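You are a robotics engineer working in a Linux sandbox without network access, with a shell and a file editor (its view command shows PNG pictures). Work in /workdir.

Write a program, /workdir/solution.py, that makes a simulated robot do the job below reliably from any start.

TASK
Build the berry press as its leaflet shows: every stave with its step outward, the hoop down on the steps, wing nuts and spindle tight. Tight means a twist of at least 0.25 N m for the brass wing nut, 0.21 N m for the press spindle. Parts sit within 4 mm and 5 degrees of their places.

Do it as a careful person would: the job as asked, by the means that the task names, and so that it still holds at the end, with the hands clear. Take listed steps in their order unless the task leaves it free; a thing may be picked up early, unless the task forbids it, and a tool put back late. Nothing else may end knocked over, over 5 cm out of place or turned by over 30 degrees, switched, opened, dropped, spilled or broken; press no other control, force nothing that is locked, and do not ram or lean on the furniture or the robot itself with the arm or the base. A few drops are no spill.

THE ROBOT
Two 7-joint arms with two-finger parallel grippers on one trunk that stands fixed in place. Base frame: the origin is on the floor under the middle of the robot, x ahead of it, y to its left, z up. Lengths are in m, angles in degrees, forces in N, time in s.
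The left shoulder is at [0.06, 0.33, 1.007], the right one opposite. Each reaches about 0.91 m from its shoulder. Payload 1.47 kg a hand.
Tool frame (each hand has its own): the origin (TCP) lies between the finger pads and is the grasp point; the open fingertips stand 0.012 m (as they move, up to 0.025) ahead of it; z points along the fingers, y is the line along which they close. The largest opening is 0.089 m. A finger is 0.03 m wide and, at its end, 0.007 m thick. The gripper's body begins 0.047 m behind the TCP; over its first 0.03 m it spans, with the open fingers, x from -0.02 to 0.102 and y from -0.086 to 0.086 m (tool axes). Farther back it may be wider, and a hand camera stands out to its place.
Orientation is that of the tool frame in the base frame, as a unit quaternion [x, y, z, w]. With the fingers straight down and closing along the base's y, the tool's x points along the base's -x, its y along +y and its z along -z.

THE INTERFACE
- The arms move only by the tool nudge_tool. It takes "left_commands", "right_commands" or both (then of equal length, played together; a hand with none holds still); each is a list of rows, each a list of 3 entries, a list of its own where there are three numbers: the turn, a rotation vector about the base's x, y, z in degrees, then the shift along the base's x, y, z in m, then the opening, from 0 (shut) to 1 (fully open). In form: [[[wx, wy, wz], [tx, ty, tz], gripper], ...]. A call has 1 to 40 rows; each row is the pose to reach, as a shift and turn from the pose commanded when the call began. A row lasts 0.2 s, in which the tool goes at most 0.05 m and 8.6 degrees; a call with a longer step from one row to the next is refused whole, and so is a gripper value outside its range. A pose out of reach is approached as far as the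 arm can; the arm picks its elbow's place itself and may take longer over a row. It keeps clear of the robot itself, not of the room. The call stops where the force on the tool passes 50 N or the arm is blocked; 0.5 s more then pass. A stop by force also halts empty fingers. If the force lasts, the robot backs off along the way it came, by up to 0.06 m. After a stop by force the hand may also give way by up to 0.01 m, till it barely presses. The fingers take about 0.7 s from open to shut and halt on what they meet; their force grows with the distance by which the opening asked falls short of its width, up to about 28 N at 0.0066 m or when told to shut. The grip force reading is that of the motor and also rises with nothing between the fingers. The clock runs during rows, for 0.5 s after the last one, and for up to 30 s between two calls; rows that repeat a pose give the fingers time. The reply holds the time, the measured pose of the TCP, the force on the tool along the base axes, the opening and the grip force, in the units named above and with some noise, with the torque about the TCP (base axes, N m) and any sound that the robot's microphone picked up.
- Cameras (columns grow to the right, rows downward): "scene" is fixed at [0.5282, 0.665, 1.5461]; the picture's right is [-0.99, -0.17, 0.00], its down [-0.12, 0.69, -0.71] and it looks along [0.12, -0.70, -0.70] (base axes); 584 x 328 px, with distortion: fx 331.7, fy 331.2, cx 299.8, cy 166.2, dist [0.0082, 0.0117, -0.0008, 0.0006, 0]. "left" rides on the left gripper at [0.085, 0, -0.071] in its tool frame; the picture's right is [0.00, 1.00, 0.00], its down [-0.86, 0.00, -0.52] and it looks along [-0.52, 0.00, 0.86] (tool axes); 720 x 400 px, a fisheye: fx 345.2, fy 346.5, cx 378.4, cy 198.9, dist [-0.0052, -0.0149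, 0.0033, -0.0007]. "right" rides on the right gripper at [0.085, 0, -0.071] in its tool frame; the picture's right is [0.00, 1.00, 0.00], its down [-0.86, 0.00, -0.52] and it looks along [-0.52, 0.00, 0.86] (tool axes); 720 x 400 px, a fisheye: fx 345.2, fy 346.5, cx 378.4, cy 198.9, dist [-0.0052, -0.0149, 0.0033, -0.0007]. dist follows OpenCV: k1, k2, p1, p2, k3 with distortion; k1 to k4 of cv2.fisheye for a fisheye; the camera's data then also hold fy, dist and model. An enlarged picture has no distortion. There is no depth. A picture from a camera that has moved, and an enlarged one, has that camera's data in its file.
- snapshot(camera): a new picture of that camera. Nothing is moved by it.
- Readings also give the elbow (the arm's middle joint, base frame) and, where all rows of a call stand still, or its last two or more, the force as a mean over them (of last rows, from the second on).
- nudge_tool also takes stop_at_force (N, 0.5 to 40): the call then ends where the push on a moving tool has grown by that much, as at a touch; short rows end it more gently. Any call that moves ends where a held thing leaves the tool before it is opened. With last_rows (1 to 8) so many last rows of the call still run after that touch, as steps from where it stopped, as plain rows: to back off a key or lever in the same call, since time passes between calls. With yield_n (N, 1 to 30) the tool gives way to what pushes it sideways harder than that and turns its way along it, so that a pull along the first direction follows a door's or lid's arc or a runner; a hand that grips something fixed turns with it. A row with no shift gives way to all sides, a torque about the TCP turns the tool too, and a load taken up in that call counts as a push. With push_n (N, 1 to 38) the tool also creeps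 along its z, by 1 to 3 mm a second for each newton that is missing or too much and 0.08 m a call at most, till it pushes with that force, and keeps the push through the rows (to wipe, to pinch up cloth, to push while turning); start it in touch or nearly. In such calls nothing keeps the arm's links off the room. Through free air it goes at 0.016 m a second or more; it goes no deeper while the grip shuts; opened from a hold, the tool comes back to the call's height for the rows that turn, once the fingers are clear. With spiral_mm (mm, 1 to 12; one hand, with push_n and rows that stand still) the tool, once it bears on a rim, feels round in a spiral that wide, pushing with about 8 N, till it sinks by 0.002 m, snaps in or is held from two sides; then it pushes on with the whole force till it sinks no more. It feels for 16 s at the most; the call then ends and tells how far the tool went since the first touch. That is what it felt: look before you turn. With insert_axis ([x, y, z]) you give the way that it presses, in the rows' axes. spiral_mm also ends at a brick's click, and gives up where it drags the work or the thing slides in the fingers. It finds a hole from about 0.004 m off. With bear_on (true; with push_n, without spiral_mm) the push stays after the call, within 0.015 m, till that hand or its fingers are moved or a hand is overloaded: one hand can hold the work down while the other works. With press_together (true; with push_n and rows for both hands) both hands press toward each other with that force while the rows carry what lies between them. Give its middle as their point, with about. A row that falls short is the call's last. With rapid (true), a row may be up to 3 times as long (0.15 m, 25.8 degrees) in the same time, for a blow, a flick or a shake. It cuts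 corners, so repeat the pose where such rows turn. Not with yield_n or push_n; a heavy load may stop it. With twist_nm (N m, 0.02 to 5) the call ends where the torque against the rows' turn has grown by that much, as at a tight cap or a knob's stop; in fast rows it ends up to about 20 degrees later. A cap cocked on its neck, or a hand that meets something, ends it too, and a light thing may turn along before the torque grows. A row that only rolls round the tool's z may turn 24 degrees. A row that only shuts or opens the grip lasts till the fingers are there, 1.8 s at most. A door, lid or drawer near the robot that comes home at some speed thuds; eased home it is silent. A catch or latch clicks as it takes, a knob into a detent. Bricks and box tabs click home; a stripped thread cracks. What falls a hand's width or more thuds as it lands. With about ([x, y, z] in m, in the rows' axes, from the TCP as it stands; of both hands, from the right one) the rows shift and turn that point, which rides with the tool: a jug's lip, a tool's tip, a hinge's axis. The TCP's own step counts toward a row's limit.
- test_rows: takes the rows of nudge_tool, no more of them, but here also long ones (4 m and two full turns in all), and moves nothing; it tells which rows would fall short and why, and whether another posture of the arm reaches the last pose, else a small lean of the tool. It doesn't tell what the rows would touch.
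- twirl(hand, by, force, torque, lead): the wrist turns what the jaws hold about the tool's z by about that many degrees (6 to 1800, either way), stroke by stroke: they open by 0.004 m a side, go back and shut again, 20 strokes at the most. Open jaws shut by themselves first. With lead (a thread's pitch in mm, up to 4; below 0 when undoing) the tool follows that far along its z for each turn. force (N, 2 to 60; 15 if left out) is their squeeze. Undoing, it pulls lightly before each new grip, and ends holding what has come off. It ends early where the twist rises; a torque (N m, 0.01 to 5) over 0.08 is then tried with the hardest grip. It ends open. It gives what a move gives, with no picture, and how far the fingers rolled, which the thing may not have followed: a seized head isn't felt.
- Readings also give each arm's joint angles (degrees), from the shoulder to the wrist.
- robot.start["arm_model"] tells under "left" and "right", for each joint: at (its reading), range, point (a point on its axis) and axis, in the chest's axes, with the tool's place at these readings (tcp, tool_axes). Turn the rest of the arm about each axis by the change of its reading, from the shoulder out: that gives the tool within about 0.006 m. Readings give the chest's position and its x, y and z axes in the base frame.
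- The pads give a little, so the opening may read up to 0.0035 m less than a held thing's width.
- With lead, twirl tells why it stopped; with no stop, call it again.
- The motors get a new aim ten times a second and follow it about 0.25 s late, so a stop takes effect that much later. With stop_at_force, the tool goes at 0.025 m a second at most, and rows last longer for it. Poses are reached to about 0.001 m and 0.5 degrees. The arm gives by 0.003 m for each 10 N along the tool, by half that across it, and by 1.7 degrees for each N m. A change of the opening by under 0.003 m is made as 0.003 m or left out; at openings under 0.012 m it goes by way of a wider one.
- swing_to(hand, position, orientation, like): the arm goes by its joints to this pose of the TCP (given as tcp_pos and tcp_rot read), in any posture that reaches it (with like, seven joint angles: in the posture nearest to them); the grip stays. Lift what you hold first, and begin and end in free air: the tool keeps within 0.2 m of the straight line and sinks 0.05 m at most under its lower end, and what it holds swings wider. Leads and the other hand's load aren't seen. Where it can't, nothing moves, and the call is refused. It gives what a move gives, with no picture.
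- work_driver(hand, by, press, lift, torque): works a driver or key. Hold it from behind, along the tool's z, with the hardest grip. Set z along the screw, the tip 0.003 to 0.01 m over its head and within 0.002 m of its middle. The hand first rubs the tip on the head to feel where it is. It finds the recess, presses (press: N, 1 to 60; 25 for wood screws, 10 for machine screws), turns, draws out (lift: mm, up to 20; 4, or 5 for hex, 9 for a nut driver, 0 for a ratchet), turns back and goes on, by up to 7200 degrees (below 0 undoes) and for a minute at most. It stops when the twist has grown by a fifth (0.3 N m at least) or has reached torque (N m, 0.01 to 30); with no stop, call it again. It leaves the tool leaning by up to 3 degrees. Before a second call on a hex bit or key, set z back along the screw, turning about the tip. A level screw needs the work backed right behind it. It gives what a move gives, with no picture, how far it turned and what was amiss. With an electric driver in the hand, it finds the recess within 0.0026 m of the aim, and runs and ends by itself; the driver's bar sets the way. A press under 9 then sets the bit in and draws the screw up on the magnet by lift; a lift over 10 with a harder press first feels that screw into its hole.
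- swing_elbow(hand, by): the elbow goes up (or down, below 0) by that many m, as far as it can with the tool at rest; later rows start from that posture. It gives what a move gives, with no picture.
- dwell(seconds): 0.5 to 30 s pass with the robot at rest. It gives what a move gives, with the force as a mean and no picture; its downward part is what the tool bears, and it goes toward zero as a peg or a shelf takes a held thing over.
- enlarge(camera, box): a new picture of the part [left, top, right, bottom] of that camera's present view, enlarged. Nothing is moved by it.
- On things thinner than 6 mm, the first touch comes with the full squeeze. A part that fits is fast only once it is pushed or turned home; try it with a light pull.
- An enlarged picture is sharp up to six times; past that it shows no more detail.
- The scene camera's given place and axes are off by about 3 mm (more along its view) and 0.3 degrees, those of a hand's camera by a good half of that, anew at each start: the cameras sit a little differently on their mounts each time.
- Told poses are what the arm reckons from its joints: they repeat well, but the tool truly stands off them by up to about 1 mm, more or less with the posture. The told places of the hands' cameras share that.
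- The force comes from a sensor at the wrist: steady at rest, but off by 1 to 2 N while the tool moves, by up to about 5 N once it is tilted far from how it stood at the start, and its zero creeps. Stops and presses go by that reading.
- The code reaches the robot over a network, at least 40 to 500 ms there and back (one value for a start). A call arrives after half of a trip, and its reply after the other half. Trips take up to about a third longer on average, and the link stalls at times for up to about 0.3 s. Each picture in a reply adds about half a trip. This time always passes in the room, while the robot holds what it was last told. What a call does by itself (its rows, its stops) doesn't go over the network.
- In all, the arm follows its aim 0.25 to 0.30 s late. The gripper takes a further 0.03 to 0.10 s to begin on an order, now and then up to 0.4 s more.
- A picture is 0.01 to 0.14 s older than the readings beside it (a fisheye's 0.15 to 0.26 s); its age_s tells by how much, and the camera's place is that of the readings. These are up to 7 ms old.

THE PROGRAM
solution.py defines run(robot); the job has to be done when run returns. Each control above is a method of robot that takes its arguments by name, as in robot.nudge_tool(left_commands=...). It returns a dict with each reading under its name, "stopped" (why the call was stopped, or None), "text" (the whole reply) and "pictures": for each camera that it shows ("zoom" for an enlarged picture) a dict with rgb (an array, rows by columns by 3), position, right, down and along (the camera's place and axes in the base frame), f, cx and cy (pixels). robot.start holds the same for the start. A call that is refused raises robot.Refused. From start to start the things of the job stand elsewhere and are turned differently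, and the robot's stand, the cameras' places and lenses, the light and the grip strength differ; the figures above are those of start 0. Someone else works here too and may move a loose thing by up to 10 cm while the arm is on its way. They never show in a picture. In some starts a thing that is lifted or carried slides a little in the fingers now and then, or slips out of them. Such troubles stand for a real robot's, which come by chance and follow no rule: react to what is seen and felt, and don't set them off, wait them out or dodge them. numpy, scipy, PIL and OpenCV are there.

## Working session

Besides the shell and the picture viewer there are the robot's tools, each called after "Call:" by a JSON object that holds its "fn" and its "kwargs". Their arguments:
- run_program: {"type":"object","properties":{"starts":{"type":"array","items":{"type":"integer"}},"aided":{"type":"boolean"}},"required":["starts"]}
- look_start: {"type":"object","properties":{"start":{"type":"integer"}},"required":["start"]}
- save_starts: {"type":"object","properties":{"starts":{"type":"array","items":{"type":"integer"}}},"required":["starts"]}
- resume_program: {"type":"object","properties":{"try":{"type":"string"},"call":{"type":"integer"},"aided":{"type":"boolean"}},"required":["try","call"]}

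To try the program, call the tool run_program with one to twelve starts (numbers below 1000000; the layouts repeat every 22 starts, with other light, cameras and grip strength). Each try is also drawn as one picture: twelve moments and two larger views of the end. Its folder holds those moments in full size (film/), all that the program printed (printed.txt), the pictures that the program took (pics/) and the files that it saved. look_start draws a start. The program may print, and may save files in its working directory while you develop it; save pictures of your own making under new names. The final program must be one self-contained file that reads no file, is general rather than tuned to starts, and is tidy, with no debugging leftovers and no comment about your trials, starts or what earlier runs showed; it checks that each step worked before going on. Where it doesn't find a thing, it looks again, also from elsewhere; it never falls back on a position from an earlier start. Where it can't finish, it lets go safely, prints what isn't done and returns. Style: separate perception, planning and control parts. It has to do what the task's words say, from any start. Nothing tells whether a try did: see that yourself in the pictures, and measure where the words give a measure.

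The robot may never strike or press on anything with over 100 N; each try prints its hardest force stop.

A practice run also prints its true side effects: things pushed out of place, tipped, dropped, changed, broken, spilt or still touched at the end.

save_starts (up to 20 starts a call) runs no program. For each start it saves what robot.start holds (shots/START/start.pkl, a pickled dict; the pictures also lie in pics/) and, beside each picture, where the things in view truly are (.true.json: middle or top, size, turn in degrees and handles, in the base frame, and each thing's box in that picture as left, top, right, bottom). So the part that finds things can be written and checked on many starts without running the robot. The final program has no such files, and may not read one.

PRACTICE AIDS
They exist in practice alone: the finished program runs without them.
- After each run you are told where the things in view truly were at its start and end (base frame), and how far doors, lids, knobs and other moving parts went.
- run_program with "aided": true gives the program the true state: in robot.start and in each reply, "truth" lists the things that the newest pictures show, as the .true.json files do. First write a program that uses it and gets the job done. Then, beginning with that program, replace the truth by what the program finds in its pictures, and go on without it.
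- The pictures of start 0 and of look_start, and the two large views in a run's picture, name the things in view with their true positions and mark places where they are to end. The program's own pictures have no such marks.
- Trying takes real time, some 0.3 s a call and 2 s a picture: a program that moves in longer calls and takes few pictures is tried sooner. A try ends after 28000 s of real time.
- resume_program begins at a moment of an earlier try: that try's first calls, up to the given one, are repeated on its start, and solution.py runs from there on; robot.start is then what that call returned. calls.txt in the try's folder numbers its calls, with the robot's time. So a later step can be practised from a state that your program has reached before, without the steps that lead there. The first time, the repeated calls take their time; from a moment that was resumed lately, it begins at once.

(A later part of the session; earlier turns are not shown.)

View /workdir/tmp/m.png

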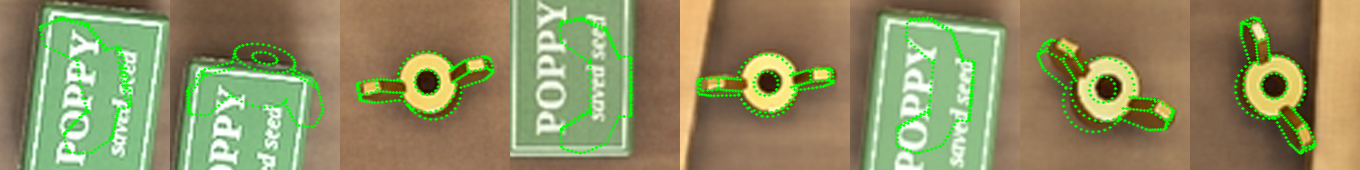

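```bash
cat /tmp/bash_jobs.1000/a26c54a776e4/stdout; cat /tmp/bash_jobs.1000/a26c54a776e4/stderr | tail; cat /tmp/bash_jobs.1000/a26c54a776e4/rc; ps aux | grep python | head; cd /workdir; ls; ls src dev tmp | head -100
```

```text
agent     2810  0.0  0.0   4320  2672 ?        S    06:40   0:00 grep python
build.sh
dev
mont.py
pics
runs
shots
solution.py
src
start0
tmp
dev:
base0.py
det.py
dv.py
kit_parametric.py
meas.py
t_survey.py

src:
10_geometry.py
20_kit.py
30_perception.py
32_search.py
40_arm.py
50_control.py

tmp:
a.py
cal.py
col0.pkl
col1.pkl
d_009_start22.png
d_009_start23.png
d_009_start24.png
d_009_start25.png
d_009_start26.png
d_009_start27.png
d_009_start28.png
d_009_start30.png
d_009_start32.png
d_010_start29.png
d_010_start33.png
d_011_start31.png
d_011_start34.png
d_011_start38.png
det.py
det0.pkl
det1.pkl
f6.py
m.png
m2.png
m3.png
mountsFalse.pkl
mountsTrue.pkl
sc0.png
sc1.png
w_009_start22.pkl
w_009_start23.pkl
w_009_start24.pkl
w_009_start25.pkl
w_009_start26.pkl
w_009_start27.pkl
w_009_start28.pkl
w_009_start30.pkl
w_009_start32.pkl
w_010_start29.pkl
w_010_start33.pkl
w_011_start31.pkl
```

```bash
cd /workdir; cat src/10_geometry.py src/20_kit.py
```

```text
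"""Builds the berry press as its leaflet shows.

The file has five parts: geometry and the shapes of the kit, perception, planning, control, and the job itself.
Lengths are in metres and angles in degrees; a pose is a 4 x 4 matrix.
"""
import functools
import itertools

import cv2
import numpy as np
from scipy.spatial import ConvexHull
from scipy.spatial.transform import Rotation

# ======================================================================================================================
# Geometry
# ======================================================================================================================

X, Y, Z = np.eye(3)
MM = 0.001
TABLE = 0.74
norm = np.linalg.norm


def unit(vector):
    return vector / (norm(vector, axis=-1, keepdims=True) + 1e-12)


def turn(vector):
    """Pose that turns about the origin by a rotation vector."""
    pose = np.eye(4)
    pose[:3, :3] = cv2.Rodrigues(np.radians(np.asarray(vector, float)))[0]
    return pose


def shift(vector):
    pose = np.eye(4)
    pose[:3, 3] = vector
    return pose


def frame(origin, y_axis, z_axis):
    """Pose with the given z axis, and its y axis as near to the given one as can be."""
    z_axis = unit(np.asarray(z_axis, float))
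    x_axis = unit(np.cross(y_axis, z_axis))
    pose = shift(origin)
    pose[:3, :3] = np.column_stack([x_axis, np.cross(z_axis, x_axis), z_axis])
    return pose


def inverse(pose):
    back = np.eye(4)
    back[:3, :3] = pose[:3, :3].T
    back[:3, 3] = -pose[:3, 3] @ pose[:3, :3]
    return back


def apply(pose, points):
    return np.asarray(points, float) @ pose[:3, :3].T + pose[:3, 3]


def rotation_between(start, end):
    """Rotation vector, in base axes, that takes one pose's orientation to another's."""
    return Rotation.from_matrix(end[:3, :3] @ start[:3, :3].T).as_rotvec(degrees=True)


def displaced(pose, rotation, offset):
    """The pose turned about its own origin and shifted, both in base axes."""
    moved = turn(rotation) @ pose
    moved[:3, 3] = pose[:3, 3] + offset
    return moved


def lifted(pose, height):
    return shift(Z * height) @ pose


def bearing(angle):
    return np.array([np.cos(np.radians(angle)), np.sin(np.radians(angle)), 0.0])


def heading(vector):
    return np.degrees(np.arctan2(vector[1], vector[0]))


def angle_between(first, second):
    return np.degrees(np.arccos(np.clip(unit(first) @ unit(second), -1, 1)))


def wrapped(angle, period=360):
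    return (angle + period / 2) % period - period / 2


def ramp(value, zero, one):
    return np.clip((value - zero) / (one - zero), 0, 1)


def levelled(pose):
    """The pose with its z axis set upright."""
    return frame(pose[:3, 3], pose[:3, 1], Z)


def circle(radius, z=0.0, sides=32, phase=0.0):
    angles = np.radians(phase + np.arange(sides) * 360 / sides)
    return np.column_stack([radius * np.cos(angles), radius * np.sin(angles), np.full(sides, z)])


def lathe(*profile):
    """Corners of a round body about the z axis, from (radius, z) pairs."""
    return np.vstack([circle(radius, z) for radius, z in profile])


def cylinder(radius, low, high):
    return lathe((radius, low), (radius, high))


def box(xs, ys, zs):
    return np.array(list(itertools.product(xs, ys, zs)), float)


def wall(inner, outer, low, high, sides, phase=0.0):
    """The convex pieces of a ring about the z axis."""
    rings = [circle(radius, z, sides, phase) for radius in (inner, outer) for z in (low, high)]
    return [np.vstack([ring[[k - 1, k]] for ring in rings]) for k in range(sides)]


def disc(radius):
    return cv2.getStructuringElement(cv2.MORPH_ELLIPSE, (2 * radius + 1,) * 2)


class Solid:
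    """A convex body: its face planes, its edges with the normals on either side, and its surface triangles."""

    def __init__(self, corners):
        hull = ConvexHull(corners)
        self.corners = corners[hull.vertices]
        self.centre = self.corners.mean(0)
        self.radius = norm(self.corners - self.centre, axis=1).max()
        self.planes = hull.equations[np.unique(hull.equations.round(6), axis=0, return_index=True)[1]]
        self.triangles = corners[hull.simplices]
        self.edges = []
        normals = hull.equations[:, :3]
        for face, neighbours in enumerate(hull.neighbors):
            for corner, other in enumerate(neighbours):
                if face < other and normals[face] @ normals[other] < 0.9999:
                    start, end = corners[np.delete(hull.simplices[face], corner)]
                    self.edges.append((start, end, normals[face], normals[other]))

    def distance(self, points):
        return (points @ self.planes[:, :3].T + self.planes[:, 3]).max(1)

    def hides(self, points, eye, margin):
        """Whether the body, grown by the margin, lies between each point and the eye."""
        at_point = points @ self.planes[:, :3].T + self.planes[:, 3] - margin
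        slope = self.planes[:, :3] @ eye + self.planes[:, 3] - margin - at_point
        crossing = -at_point / np.where(slope == 0, 1e-12, slope)
        enter = np.where(slope < 0, crossing, 0).max(1)
        leave = np.where(slope >= 0, crossing, 1).min(1)
        return np.maximum(enter, 0) < np.minimum(leave, 1)


class Shape:
    """A rigid part: convex bodies plus marks, which are closed outlines on a face. Sizes are given in millimetres.

    `points` are spaced along its edges for matching with pictures, `skin` over its surface for keeping clear of it.
    Bodies listed as `plain` take up room but show no edge worth matching.
    """

    def __init__(self, bodies, marks=(), plain=(), spacing=3.0, pores=2.0):
        self.solids = [Solid(np.asarray(corners, float) * MM) for corners in [*bodies, *plain]]
        samples = []
        for solid in self.solids[:len(bodies)]:
            own = np.vstack([self._sample(*edge, spacing * MM) for edge in solid.edges])
            for other in self.solids:
                if other is not solid:
                    own = own[other.distance(own[:, :3]) > 1e-5]
            samples.append(own)
        for outline, facing in marks:
            samples += [self._sample(start * MM, end * MM, facing, -facing * 0, spacing * MM)
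                        for start, end in zip(outline, np.roll(outline, -1, 0))]
        self.points, self.tangents, self.normals, self.other_normals = np.split(np.vstack(samples), 4, axis=1)
        self.sharp = (self.normals * self.other_normals).sum(1) < 0.8
        self.corners = np.vstack([solid.corners for solid in self.solids])
        self.middle = (self.corners.min(0) + self.corners.max(0)) / 2
        self.skin = self._cover(pores * MM)

    @staticmethod
    def _sample(start, end, normal, other_normal, spacing):
        count = max(1, int(round(norm(end - start) / spacing)))
        points = start + (np.arange(count)[:, None] + 0.5) / count * (end - start)
        return np.hstack([points, np.tile([*unit(end - start), *normal, *other_normal], (count, 1))])

    def _cover(self, spacing):
        points = [self.corners]
        for a, b, c in np.vstack([solid.triangles for solid in self.solids]):
            steps = np.linspace(0, 1, int(max(norm(b - a), norm(c - a)) / spacing) + 2)
            u, v = (grid.reshape(-1, 1) for grid in np.meshgrid(steps, steps))
            points.append((a + u * (b - a) + v * (c - a))[(u + v)[:, 0] < 1.001])
        points = np.vstack(points)
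        return points[np.unique(np.round(points / spacing) @ [1, 1e3, 1e6], return_index=True)[1]]

    def distance(self, points):
        return np.min([solid.distance(points) for solid in self.solids], axis=0)

    def outline(self, eye):
        """Which edge points make a contour or a crease for an eye in the part's frame."""
        sight = eye - self.points
        first, second = (self.normals * sight).sum(1) > 0, (self.other_normals * sight).sum(1) > 0
        seen = np.flatnonzero((first != second) | (self.sharp & first))
        return seen[~self.hides(self.points[seen], eye, -0.05 * MM)]

    def hides(self, points, eye, margin):
        hidden = np.zeros(len(points), bool)
        sight = unit(points - eye)
        for solid in self.solids:
            near = ~hidden & (norm(np.cross(sight, solid.centre - eye), axis=1) < solid.radius + 2 * abs(margin))
            if near.any() and solid.distance(eye[None])[0] > margin:
                hidden[near] = solid.hides(points[near], eye, margin)
        return hidden


# ======================================================================================================================
# The kit and the gripper (the shapes are given in millimetres)
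# ======================================================================================================================

class Kind:
    """A kind of part.

    `paint` maps a colour to points inside the part that show it. `rests` are the turns from upright to the ways in
    which it can lie. It looks the same every `period` degrees about its z axis (0: it is round). Each of its `grips`
    is the point between the pads, the line along which they close, the part's width there, and a cost.
    """

    def __init__(self, name, shape, paint, period=360, rests=(), grips=(), flips=False):
        self.name, self.shape, self.period = name, shape, period
        self.paint = {colour: np.asarray(points, float) * MM for colour, points in paint.items()}
        self.rests = [self._resting(turn(rotation)) for rotation in [Z * 0, *rests]]
        self.twins = [turn(Z * angle) for angle in range(0, 360, period or 15)]
        if flips:
            self.twins += [shift(2 * shape.middle) @ turn(X * 180) @ twin for twin in self.twins]
        self.grips = [(np.asarray(point, float) * MM, line, width * MM, cost) for point, line, width, cost in grips]

    def _resting(self, turned):
        middle = apply(turned, self.shape.middle)
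        return shift([-middle[0], -middle[1], TABLE - apply(turned, self.shape.corners)[:, 2].min()]) @ turned


def dotted(start, end, count=6):
    return np.linspace(start, end, count)


def pan_kind():
    """Origin on the table under its middle; the rods stand on the x axis, the spout points along -y."""
    corner = 1 / np.cos(np.radians(15))
    dish = [cylinder(99, 0, 12), *wall(58.3 * corner, 80.6 * corner, 12, 37.7, 12), *wall(96, 100, 12, 29.3, 15, 90)]
    lugs = [box((side * 94, side * 125.6), (-13.5, 13.5), (6, 27.9)) for side in (-1, 1)]
    rods = [cylinder(4, 27.9, 147) + X * side * 112 for side in (-1, 1)]
    threads = [lathe((3.7, 147), (3.7, 169.8), (2.8, 171)) + X * side * 112 for side in (-1, 1)]
    spout = np.vstack([box((-21, 21), [-92], (6, 28)), box((-11, 11), [-119], (6, 17))])
    wedge = np.array([[63.3, -2.7, 37.7], [77.7, -6.5, 37.7], [77.7, 6.5, 37.7], [63.3, 2.7, 37.7]])
    marks = [circle(radius * corner, 37.7, 12) for radius in (58.3, 80.6)] + [circle(radius, 29.3, 30, 90) for radius in (94.8, 99.2)]
    marks += [apply(turn(Z * angle), wedge) for angle in range(0, 360, 30)]
    shape = Shape([*lugs, *threads], [(mark, Z) for mark in marks], [*dish, spout, *rods], spacing=4)
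    return Kind("pan", shape, {"red": [*circle(90, 25, 12), *box((-5, 0, 5), (-106, -110, -114), [15])]},
                grips=[(bearing(angle) * 78.6 + Z * 26, bearing(angle), 41, 0) for angle in (-135, -45, 45, 75, 105, 135)])


def stave_kind():
    """Origin in the middle of its foot; the step faces +y."""
    upper = np.vstack([box((-12.5, 12.5), (-7, 1), (83, 93)), box((-12.5, 12.5), (-7, -3.5), [105])])
    return Kind("stave", Shape([box((-12.5, 12.5), (-7, 7), (0, 83)), upper]), {"wood": dotted([0, 0, 35], [0, -4, 98])},
                rests=[X * 90, X * -90, Y * 90, Y * -90],
                grips=[([0, 0, 71], Y, 14, 0), ([0, 0, 52], Y, 14, 1.5), ([0, 0, 71], X, 25, 2), ([0, 0, 52], X, 25, 2.5)])


def rack_kind():
    return Kind("rack", Shape([box((-55, 55), (-70, 70), (0, 23.5))], spacing=4), {"wood": box((-48, 0, 48), (-62, 0, 62), [21])}, 180)


def hoop_kind():
    marks = [(circle(radius, z, 96), facing) for radius in (72, 74.5) for z, facing in ((16, Z), (0, -Z))]
    shape = Shape([], marks, wall(72.5, 75, 0.2, 15.8, 24, 7.5), spacing=5)
    return Kind("hoop", shape, {"steel": circle(73.2, 15.5, 24)}, 0, grips=[([73.2, 0, 12], X, 4, 0)])


def plate_kind():
    shape = Shape([cylinder(56.8, 0, 14), cylinder(22, 14, 18), cylinder(12, 18, 51.7)])
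    return Kind("plate", shape, {"red": dotted(Z * 18, Z * 50), "wood": circle(42, 13, 10)}, 0, [X * 140], [(Z * 44, Y, 24, 0)])


def tube_kind():
    shape = Shape([cylinder(8.85, 0, 101)], [(circle(5.6, 101, 24), Z), (circle(5.6, 0, 24), -Z)])
    return Kind("tube", shape, {"black": dotted(Z * 8, Z * 93, 8)}, 0, [X * 90], [(Z * 90, Y, 18, 0), (Z * 70, Y, 18, 0.5)], flips=True)


def board_kind():
    shape = Shape([box((-145, 145), (-28, 28), (0, 10)), cylinder(16, 10, 48) + X * 110.5], [(circle(7.7, 48, 16) + X * 110.5, Z)], spacing=4)
    return Kind("board", shape, {"wood": box((-135, -70, 0, 70, 135), (-19, 19), [9])})


def beam_kind():
    """Origin in the middle of its underside, its length along x."""
    marks = [(circle(8.7, 28, 24), Z), *((circle(4.65, 22, 16) + X * side * 112, Z) for side in (-1, 1))]
    shape = Shape([box((-127.8, 127.8), (-16, 16), (0, 22)), cylinder(14.8, 22, 28)], marks, spacing=4)
    paint = {"wood": box((-122, -90, -50, 50, 90, 122), (-7, 7), [18]), "brass": circle(12, 27, 8)}
    return Kind("beam", shape, paint, 180, [X * 90, Y * 177], [(Z * 13, Y, 32, 0), (Z * 14, Z, 28, 2)])


def nut_kind():
    """Origin in the middle of its seat, the wings along x."""
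    wing = [(8, 3), (19, 8), (22.7, 16), (21.2, 23), (15.2, 23), (8, 13)]
    wings = [[(side * x, y, z) for x, z in wing for y in (-2, 2)] for side in (-1, 1)]
    shape = Shape([cylinder(9.9, 0, 13), *wings], [(circle(4.15, 13, 16), Z), (circle(4.15, 0, 16), -Z)], spacing=1.5)
    return Kind("wing nut", shape, {"brass": [*circle(7, 8, 6), *box((-18, -14, 14, 18), [0], [15])]}, 180, [X * 108],
                [(Z * 8.5, Y, 20, 0), (Z * 16, X, 45.5, 1.5)])


def spindle_kind():
    """Origin under its head, the shaft down the z axis, the tommy bar along x."""
    tommy = cylinder(5, -29, 29)[:, ::-1] + Z * 18
    pin = lathe((5.8, -30), (5.8, -80), (3.8, -83))
    shape = Shape([cylinder(11.8, 0, 25.5), tommy, cylinder(6.7, -30, 0), pin], spacing=2)
    paint = {"red": box((-6, 6), [0], (5, 12, 20)), "steel": [*dotted(Z * -35, Z * -76), *box((-25, -18, 18, 25), [0], [18])]}
    return Kind("spindle", shape, paint, 180, [X * 88, X * 180], [(Z * -17, X, 14, 0), (Z * -17, Y, 14, 0.5), (Z * 18, X, 58, 1.5)])


PAN, STAVE, RACK, HOOP, PLATE = pan_kind(), stave_kind(), rack_kind(), hoop_kind(), plate_kind()
TUBE, BOARD, BEAM, NUT, SPINDLE = tube_kind(), board_kind(), beam_kind(), nut_kind(), spindle_kind()
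PARTS_LIST = {PAN: 1, STAVE: 12, HOOP: 1, PLATE: 1, TUBE: 2, BEAM: 1, NUT: 2, SPINDLE: 1}
BOARD_TOP = 10 * MM
RACK_SLOTS = box((-28, 28), (-48, 0, 48), [7.7]) * MM


def fingertips_shape():
    """The lines that the open fingers show to their own camera, in the tool frame."""
    lines = [[(16.7, 51.4, 5), (16.7, 51.4, -30)], [(15.2, 46.5, 10.5), (15.2, 50.5, 10.5)],
             [(10, 44.4, 11), (-10, 44.4, 11)], [(-14.3, 44.4, 5), (-14.3, 44.4, -22)]]
    return Shape([], [(np.array(line) * [1, side, 1], -Z) for line in lines for side in (-1, 1)], [cylinder(1, -99, -98)], spacing=2)


def fingertip(width):
    """How far the fingertips stand ahead of the tool's origin at an opening."""
    return np.sqrt(0.0547 ** 2 - (width / 2 - 0.009) ** 2) - 0.0297


@functools.cache
def gripper_shape(opening):
    """The gripper with its camera in the tool frame, at an opening in whole millimetres."""
    half, tip = opening / 2, fingertip(opening * MM) / MM
    knuckle = min(half + 52, 86)
    finger = [np.vstack([box((-16, 16), (half, half + 7), (tip - 46, tip - 2.5)), box((-13.5, 13.5), (half, half + 7), [tip])]),
              box((-10, 10), (half + 6, half + 12.5), (tip - 46, tip - 11)),
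              np.vstack([box((-16, 16), (half, half + 16), (tip - 42, tip - 54)), box((-16, 16), (12, 28), [-47])]),
              np.vstack([box((-10, 10), [half + 16], [tip - 44]), box((-7, 7), [knuckle], (tip - 68, tip - 86)), box((-10, 10), [30], [-75])])]
    sections = [(-45, 19, 46), (-55, 22, 53), (-100, 29, 52), (-145, 37, 48)]
    body = np.vstack([box((-x * a, x * a), (-y * b, y * b), [z]) for z, x, y in sections for a, b in ((1, 0.75), (0.55, 1))])
    stalk = np.vstack([box((78, 96), (-6, 6), [-92]), box([30], (-6, 6), (-118, -136))])
    fittings = [box((-57, -25), (-22, 22), (-120, -81)), box((76, 106), (-14, 14), (-98, -65)), stalk, cylinder(44, -280, -145)]
    return Shape([part * [1, side, 1] for part in finger for side in (-1, 1)], plain=[body, *fittings], spacing=4, pores=8)
```

```bash
cd /workdir; cat src/30_perception.py src/32_search.py
```

```text
# ======================================================================================================================
# Perception
# ======================================================================================================================

class Thing:
    """A shape with the pose at which it is believed to be."""

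    def __init__(self, kind, pose, shape=None):
        self.kind, self.pose, self.shape = kind, pose, shape or kind.shape
        self.likeness = 0.0

    @property
    def middle(self):
        return apply(self.pose, self.shape.middle)


class View:
    """An enlarged (undistorted) picture. `mount` corrects the told camera pose; `fingers` hide part of it."""

    def __init__(self, picture, mount, fingers=()):
        self.rgb = picture["rgb"]
        self.told = frame(picture["position"], picture["down"], picture["along"])
        self.pose = self.told @ mount
        self.focal = picture["f"]
        self.centre = np.array([picture["cx"], picture["cy"]]) - 0.5
        self.fingers = list(fingers)
        smooth = cv2.GaussianBlur(self.rgb.astype(np.float32), (0, 0), 0.8)
        self.tone = np.log(smooth + 0.25 * smooth.mean() + 1)

    @property
    def eye(self):
        return self.pose[:3, 3]

    def clear(self):
        """1 where the picture is not taken up by the fingers, else 0."""
        return self.beside(self.fingers, 4)

    def beside(self, things, margin):
        """1 where the picture is more than `margin` pixels away from the things, else 0."""
        mask = np.ones(self.rgb.shape[:2], np.float32)
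        for thing in things:
            for solid in thing.shape.solids:
                corners = apply(thing.pose, solid.corners)
                if ((corners - self.eye) @ self.pose[:3, 2]).min() > 10 * MM:
                    cv2.fillConvexPoly(mask, cv2.convexHull(self.project(corners).astype(np.int32)), 0)
        return cv2.erode(mask, None, iterations=margin)

    def hues(self):
        """Logarithmic lightness against the whole picture, redness and yellowness."""
        red, green, blue = cv2.split(np.log(cv2.blur(self.rgb, (3, 3)).astype(np.float32) + 8))
        light = (red + green) / 2
        return light - np.median(light[self.clear > 0]), red - green, green - blue

    def colours(self):
        """For each colour of the kit, how much each pixel looks like it, from 0 to 1."""
        light, redness, yellowness = self.hues
        brass = ramp(yellowness - redness, 0.25, 0.45) * ramp(redness, -0.12, -0.04)
        return {"red": ramp(redness - yellowness, 0.08, 0.22), "brass": brass,
                "wood": ramp(yellowness, 0.2, 0.32) * ramp(redness, 0, 0.08) * (1 - brass) * ramp(light, -0.9, -0.5),
                "steel": ramp(np.abs(redness) + np.abs(yellowness), 0.38, 0.24) * ramp(light, -0.6, -0.1),
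                "black": ramp(light, -0.1, -0.45) * ramp(np.abs(redness - yellowness), 0.3, 0.15)}

    def project(self, points):
        local = apply(inverse(self.pose), points)
        return local[..., :2] / np.maximum(local[..., 2:], 1e-3) * self.focal + self.centre

    def covers(self, pixels, border=4):
        return ((pixels >= border) & (pixels < np.array(self.rgb.shape[1::-1]) - border)).all(-1)

    def hidden(self, points, things, margin=0.7 * MM):
        hidden = np.zeros(len(points), bool)
        for thing in things:
            back = inverse(thing.pose)
            hidden |= thing.shape.hides(apply(back, points), apply(back, self.eye), margin)
        return hidden

    def edges_of(self, thing, others):
        """Indices of the thing's edge points that this picture shows."""
        index = thing.shape.outline(apply(inverse(thing.pose), self.eye))
        points = apply(thing.pose, thing.shape.points[index])
        end_on = np.abs((unit(points - self.eye) * (thing.shape.tangents[index] @ thing.pose[:3, :3].T)).sum(1)) > 0.985
        others = [other for other in [*others, *self.fingers] if other is not thing]
        return index[self.covers(self.project(points)) & ~end_on & ~self.hidden(points, others)]


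def sample_image(image, pixels):
    pixels = pixels.astype(np.float32)
    return cv2.remap(image, pixels[..., 0], pixels[..., 1], cv2.INTER_LINEAR, borderMode=cv2.BORDER_REPLICATE)


class EdgeMatch:
    """For each visible edge point of a thing, the strongest picture edges within reach across it."""

    CHOICES = 4
    FAINTEST = 0.022

    def __init__(self, view, thing, others, reach):
        self.view = view
        index = view.edges_of(thing, others)
        self.points = thing.shape.points[index]
        if not len(index):
            return
        points = apply(thing.pose, self.points)
        pixels = view.project(points)
        along = unit(view.project(points + MM * thing.shape.tangents[index] @ thing.pose[:3, :3].T) - pixels)
        self.across = along[:, ::-1] * [1, -1]
        self.scale = view.focal / np.median((points - view.eye) @ view.pose[:3, 2])
        half = int(max(3, reach * self.scale)) + 2
        offsets = np.arange(-half, half + 1.0)
        line = pixels[:, None] + offsets[:, None] * self.across[:, None]
        profile = np.mean([sample_image(view.tone, line + step * along[:, None]) for step in (-3, -1.5, 0, 1.5, 3)], 0)
        slope = norm(profile[:, 2:] - profile[:, :-2], axis=2) / 2
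        before, here, after = slope[:, :-2], slope[:, 1:-1], slope[:, 2:]
        peak = np.where((here > before) & (here >= after) & (here > self.FAINTEST), here, 0)
        place = offsets[2:-2] + 0.5 * (before - after) / np.minimum(before - 2 * here + after, -1e-9)
        best = np.argsort(-peak, axis=1)[:, :self.CHOICES]
        peak = np.take_along_axis(peak, best, 1)
        self.strength = peak / (peak + 0.08)
        self.places = np.where(peak > 0, np.take_along_axis(place, best, 1), 0) + (pixels * self.across).sum(1)[:, None]

    def misses(self, pose, width):
        """Signed distance from each point to its likeliest edge, and how far that edge can be trusted."""
        here = (self.view.project(apply(pose, self.points)) * self.across).sum(1)
        miss = (self.places - here[:, None]) / self.scale
        trust = self.strength * np.exp(-0.5 * (miss / max(width, 0.7 / self.scale)) ** 2)
        best = np.arange(len(miss)), trust.argmax(1)
        return miss[best], trust[best]

    def gradient(self, pose):
        """The points in the base frame, and the direction in which moving each lessens its miss."""
        points = apply(pose, self.points)
        local = apply(inverse(self.view.pose), points)
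        sideways = np.column_stack([self.across, -(self.across * local[:, :2]).sum(1) / local[:, 2]])
        return points, sideways * (self.view.focal / self.scale / local[:, 2:]) @ self.view.pose[:3, :3].T


def match_edges(thing, views, others, reach):
    matches = [EdgeMatch(view, thing, others, reach) for view in views]
    return [match for match in matches if len(match.points)]


def agreement(thing, views, others=(), width=0.5 * MM):
    """How well the pictures bear out the thing's edges, from 0 to 1."""
    trust = [match.misses(thing.pose, width)[1] for match in match_edges(thing, views, others, 3 * width)]
    return float(np.minimum(np.concatenate(trust) / 0.5, 1).mean()) if sum(map(len, trust)) > 15 else 0.0


def fit_pose(thing, views, others=(), reach=4 * MM, slack=(10, 10, 10, 10, 10, 10), pivot=None, finest=0.25 * MM):
    """Moves the thing till its edges lie on those in the pictures; returns their agreement.

    `slack` tells how far it may be off: in millimetres along, then in degrees about, the axes of the pivot.
    """
    pivot = shift(thing.middle) if pivot is None else pivot
    start = inverse(pivot) @ thing.pose
    stiffness = np.diag(1 / np.concatenate([np.array(slack[:3]) * MM, np.radians(slack[3:])]) ** 2)
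    change = np.zeros(6)
    width = reach / 2
    while True:
        matches = match_edges(thing, views, others, 2.5 * width)
        for _ in range(6):
            curvature, pull = stiffness.copy(), -stiffness @ change
            for match in matches:
                miss, trust = match.misses(thing.pose, width)
                points, gradient = match.gradient(thing.pose)
                lever = np.cross(points - apply(pivot, change[:3]), gradient)
                jacobian = np.hstack([gradient @ pivot[:3, :3], lever @ pivot[:3, :3]])
                weighted = jacobian.T * trust / (4 * width) ** 2
                curvature += weighted @ jacobian
                pull += weighted @ miss
            change += np.linalg.solve(curvature, pull)
            thing.pose = pivot @ shift(change[:3]) @ turn(np.degrees(change[3:])) @ start
        if width <= finest * 1.01:
            return agreement(thing, views, others)
        width = max(finest, width / 2)



class Patch:
    """A rectangle of the table, divided into square cells."""

    def __init__(self, low, high, cell):
        self.low, self.cell = np.array(low[:2], float), cell
        self.size = tuple(2 * np.ceil((np.array(high[:2]) - self.low) / cell / 2).astype(int))

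    def points(self, z):
        cells = np.moveaxis(np.indices(self.size), 0, -1)
        return np.dstack([self.low + cells * self.cell, np.full(self.size, z)])

    def cells(self, points):
        cells = np.clip(np.rint((points[..., :2] - self.low) / self.cell), 0, np.array(self.size) - 1).astype(int)
        return cells[..., 0], cells[..., 1]

    def flattened(self, view, image, z):
        """An image of the view as it would lie on the level z."""
        back = inverse(view.pose)
        plane = np.column_stack([back[:3, 1] * self.cell, back[:3, 0] * self.cell, apply(back, [*self.low, z])])
        lens = np.array([[view.focal, 0, view.centre[0]], [0, view.focal, view.centre[1]], [0, 0, 1]])
        return cv2.warpPerspective(image, lens @ plane, self.size[::-1], flags=cv2.INTER_LINEAR | cv2.WARP_INVERSE_MAP)


class Search:
    """Finds parts in a patch by sliding their level edges and their colours over the views, each at its own height."""

    DIRECTIONS = 8
    LAYER = 3 * MM
    BORDER = 76

    def __init__(self, views, low, high):
        self.views, self.patch = views, Patch(low, high, MM)
        self.edges = functools.lru_cache(30)(self._edges)

    def _mean(self, measure, level):
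        """A measure of the views, averaged over those that show each spot of a level, in cells of 2 mm."""
        total, count = 0, 0.3
        for view in self.views:
            flatten = functools.partial(self.patch.flattened, view, z=TABLE + level * self.LAYER)
            seen = cv2.erode(flatten(view.clear), None)[::2, ::2] > 0.99
            total += np.array([cv2.dilate(image, None)[::2, ::2] * seen for image in measure(view, flatten)])
            count += seen.astype(np.float32)
        return np.pad(total / count, ((0, 0), (self.BORDER,) * 2, (self.BORDER,) * 2))

    def _edges(self, level):
        def directed(view, flatten):
            tone = flatten(view.tone)
            dx, dy = (cv2.Sobel(tone, cv2.CV_32F, *order, scale=1 / 8) for order in ((0, 1), (1, 0)))
            doubled = [cv2.transform(product, np.ones((1, 3))) for product in (dx * dx - dy * dy, 2 * dx * dy)]
            power = cv2.magnitude(*doubled)
            direction = np.rint(cv2.phase(*doubled) * self.DIRECTIONS / (2 * np.pi)).astype(np.uint8) % self.DIRECTIONS
            strength = power / (power + 0.04 ** 2)
            return [strength * (direction == k) for k in range(self.DIRECTIONS)]

        edges = self._mean(directed, level)
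        edges = np.maximum(edges, 0.7 * np.maximum(np.roll(edges, 1, 0), np.roll(edges, -1, 0)))
        return edges - 0.6 * edges.mean(0)

    def _colour(self, colour, level):
        return self._mean(lambda view, flatten: [flatten(view.colours[colour])], level)[0]

    def _levels(self, points, coarseness=1):
        return np.rint((points[:, 2] - TABLE) / self.LAYER / coarseness).astype(int) * coarseness

    def _slide(self, images, points, yaw):
        rows, columns = np.array(self.patch.size) // 2
        total = np.zeros((rows, columns), np.float32)
        for image, (row, column, _) in zip(images, np.rint(apply(turn(Z * yaw), points) / (2 * MM)).astype(int) + self.BORDER):
            total += image[row:row + rows, column:column + columns]
        return total / len(points)

    def guesses(self, kind, rest, count):
        """The likeliest poses, with scores, of a part that rests in the given way."""
        shape = kind.shape
        index = shape.outline(apply(inverse(rest), [0.003, 0.002, 3]))
        index = index[np.abs(shape.tangents[index] @ rest[2, :3]) < 0.7]
        index = np.random.default_rng(0).permutation(index)[:90]
        points, normals = apply(rest, shape.points[index]), heading(rest[:3, :3] @ shape.tangents[index].T) + 90
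        edges = [self.edges(level) for level in self._levels(points)]
        colour_layer = functools.cache(self._colour)
        paint = [([colour_layer(colour, level) for level in self._levels(apply(rest, dots), 2)], apply(rest, dots))
                 for colour, dots in kind.paint.items()]
        period = kind.period if abs(rest[2, 2]) > 0.99 else 360
        best, best_yaw = np.zeros((2, *np.array(self.patch.size) // 2), np.float32)
        for yaw in np.linspace(0, period, int(np.radians(period) * norm(points[:, :2], axis=1).max() / (5 * MM)) + 1, endpoint=False):
            directions = np.rint((normals + yaw) * self.DIRECTIONS / 180).astype(int) % self.DIRECTIONS
            score = self._slide([layer[direction] for layer, direction in zip(edges, directions)], points, yaw)
            for images, dots in paint:
                score *= self._slide(images, dots, yaw)
            best_yaw[score > best] = yaw
            best = np.maximum(best, score)
        peaks = np.argwhere((best == cv2.dilate(best, np.ones((7, 7)))) & (best > 0.03))
        peaks = peaks[np.argsort(-best[tuple(peaks.T)])[:count]]
        return [(best[tuple(peak)], shift([*self.patch.low + 2 * MM * peak, 0]) @ turn(Z * best_yaw[tuple(peak)]) @ rest) for peak in peaks]

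    def find(self, kind, others, count=1, rests=None, heights=(0,)):
        """Up to `count` parts of a kind that are none of the other things, the surest first."""
        guesses = [guess for rest in rests or kind.rests for height in heights for guess in self.guesses(kind, lifted(rest, height), count + 5)]
        things = [Thing(kind, pose) for _, pose in sorted(guesses, key=lambda guess: -guess[0])]
        things = [thing for thing in things if not overlaps(thing, others)][:4 * count + 6]
        for thing in things:
            lean = 0.1 if thing.pose[2, 2] > 0.999 else 8
            fit_pose(thing, self.views, others, slack=(5, 5, 4, lean, lean, 8), finest=0.5 * MM)
            thing.likeness = likeness(thing, self.views, others)
        found = []
        for thing in sorted(things, key=lambda thing: -thing.likeness):
            if thing.likeness > LEAST_LIKENESS and not overlaps(thing, found):
                found.append(thing)
        return found[:count]


LEAST_LIKENESS = 0.33


def overlaps(thing, others):
    """Whether a good part of the thing would lie inside the others."""
    points = apply(thing.pose, np.vstack(list(thing.kind.paint.values())))
    return any((other.shape.distance(apply(inverse(other.pose), points)) < 0).mean() > 0.3
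               or other.kind is thing.kind and norm((other.middle - thing.middle)[:2]) < 14 * MM
               for other in others if other is not thing)


def likeness(thing, views, others):
    """How well the views bear out both the edges and the colours of a thing, from 0 to 1."""
    others = [other for other in others if other is not thing]
    shares = []
    for colour, points in thing.kind.paint.items():
        points, samples = apply(thing.pose, points), [[0]]
        for view in views:
            pixels = view.project(points)
            pixels = np.rint(pixels[view.covers(pixels) & ~view.hidden(points, [*others, *view.fingers])]).astype(int)
            samples.append(view.colours[colour][pixels[:, 1], pixels[:, 0]])
        shares.append(np.concatenate(samples).mean())
    return agreement(thing, views, others, 0.7 * MM) * min(1, min(shares) / 0.8)


class Ground:
    """Where the table is, and how high the things on it stand that are no part of the kit."""

    PATCH = Patch((0.3, -0.75), (1.1, 0.65), 4 * MM)

    def __init__(self, views, things):
        seen, bare, white = np.zeros((3, *self.PATCH.size))
        kit = np.zeros(self.PATCH.size, np.uint8)
        for thing in things:
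            kit[self.PATCH.cells(thing.middle)] = 1
        kit = self._hull(kit)
        for view in views:
            visible = self.PATCH.flattened(view, view.clear * view.beside(things, 9), TABLE) > 0.99
            hues = self.PATCH.flattened(view, cv2.blur(cv2.merge(view.hues), (5, 5)), TABLE)
            if (visible & kit).any():
                light, redness, yellowness = cv2.split(hues - np.median(hues[visible & kit], 0))
                seen += visible
                bare += visible & (np.hypot(redness, yellowness) < 0.1) & (light > -0.9) & (light < 0.25)
                white += visible & (light > 0.25) & (redness + yellowness < -0.2)
        wood = cv2.morphologyEx(((bare > 0.6 * seen) | kit).astype(np.uint8), cv2.MORPH_OPEN, disc(5))
        labels = cv2.connectedComponents(wood)[1]
        table = self._hull(labels == np.bincount(labels[kit]).argmax())
        self.inland = cv2.distanceTransform(table.astype(np.uint8), cv2.DIST_L2, 5) * self.PATCH.cell
        clutter = cv2.morphologyEx((bare < 0.2 * seen).astype(np.uint8) * table, cv2.MORPH_OPEN, disc(2))
        sheets = cv2.morphologyEx((white > 0.7 * seen).astype(np.uint8), cv2.MORPH_OPEN, disc(1))
        sheets = cv2.morphologyEx(cv2.morphologyEx(sheets, cv2.MORPH_CLOSE, disc(10)), cv2.MORPH_OPEN, np.ones((2, 15)))
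        self.heights = TABLE + np.maximum(0.025 * clutter, self._leaning(sheets * cv2.dilate(table.astype(np.uint8), disc(8))))

    @staticmethod
    def _hull(mask):
        return cv2.fillConvexPoly(np.zeros(mask.shape, np.uint8), cv2.convexHull(cv2.findNonZero(mask.astype(np.uint8))), 1) > 0

    def _leaning(self, sheets):
        """Heights of leaflets that stand on their near edges and lean away from the robot."""
        behind = np.cumsum(np.maximum.accumulate(sheets * (self.PATCH.points(0)[..., 0] > 0.65)), 0) * self.PATCH.cell
        return np.minimum(2.5 * behind, 0.27)

    def from_edge(self, points):
        """How far inside the table's edge the outermost of the points lies."""
        return self.inland[self.PATCH.cells(np.asarray(points))].min()


def staves_in(rack, views, others):
    """The staves that stand in a rack, each turned the way that its step shows."""
    staves = [Thing(STAVE, levelled(rack.pose) @ shift(slot)) for slot in RACK_SLOTS]
    for stave in staves * 2:
        around = [other for other in [*others, rack, *staves] if other is not stave]
        ways = [Thing(STAVE, stave.pose @ turn(Z * angle)) for angle in (0, 180)]
        for way in ways:
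            fit_pose(way, views, around, 2 * MM, (1, 1, 0.5, 0.3, 0.3, 1), finest=0.5 * MM)
            way.likeness = likeness(way, views, around)
        best = max(ways, key=lambda way: way.likeness)
        stave.pose, stave.likeness = best.pose, best.likeness
    return staves


def find_kit(views):
    """The things of the kit that overhead views show."""
    search, things = Search(views, (0.44, -0.6), (1.0, 0.52)), []
    for kind in (PAN, HOOP, PLATE, BEAM):
        things += search.find(kind, things, rests=kind.rests[:1])
    racks = [(rack, staves_in(rack, views, things)) for rack in search.find(RACK, things, 3)]
    for rack, staves in sorted(racks, key=lambda pair: -sum(stave.likeness for stave in pair[1]))[:2]:
        things += [rack, *(stave for stave in staves if stave.likeness > LEAST_LIKENESS)]
    things += search.find(BOARD, things)
    things += search.find(TUBE, things, 2, TUBE.rests[:1], [BOARD_TOP])
    things += search.find(SPINDLE, things, 1, SPINDLE.rests[1:2], [0, 0.7 * BOARD_TOP])
    things += search.find(NUT, things, 2, heights=[0, BOARD_TOP])
    for kind, count in missing_from(things).items():
        things += search.find(kind, things, count, heights=[0, BOARD_TOP])
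    return things


def missing_from(things):
    short = {kind: count - sum(thing.kind is kind for thing in things) for kind, count in PARTS_LIST.items()}
    return {kind: count for kind, count in short.items() if count > 0}
```

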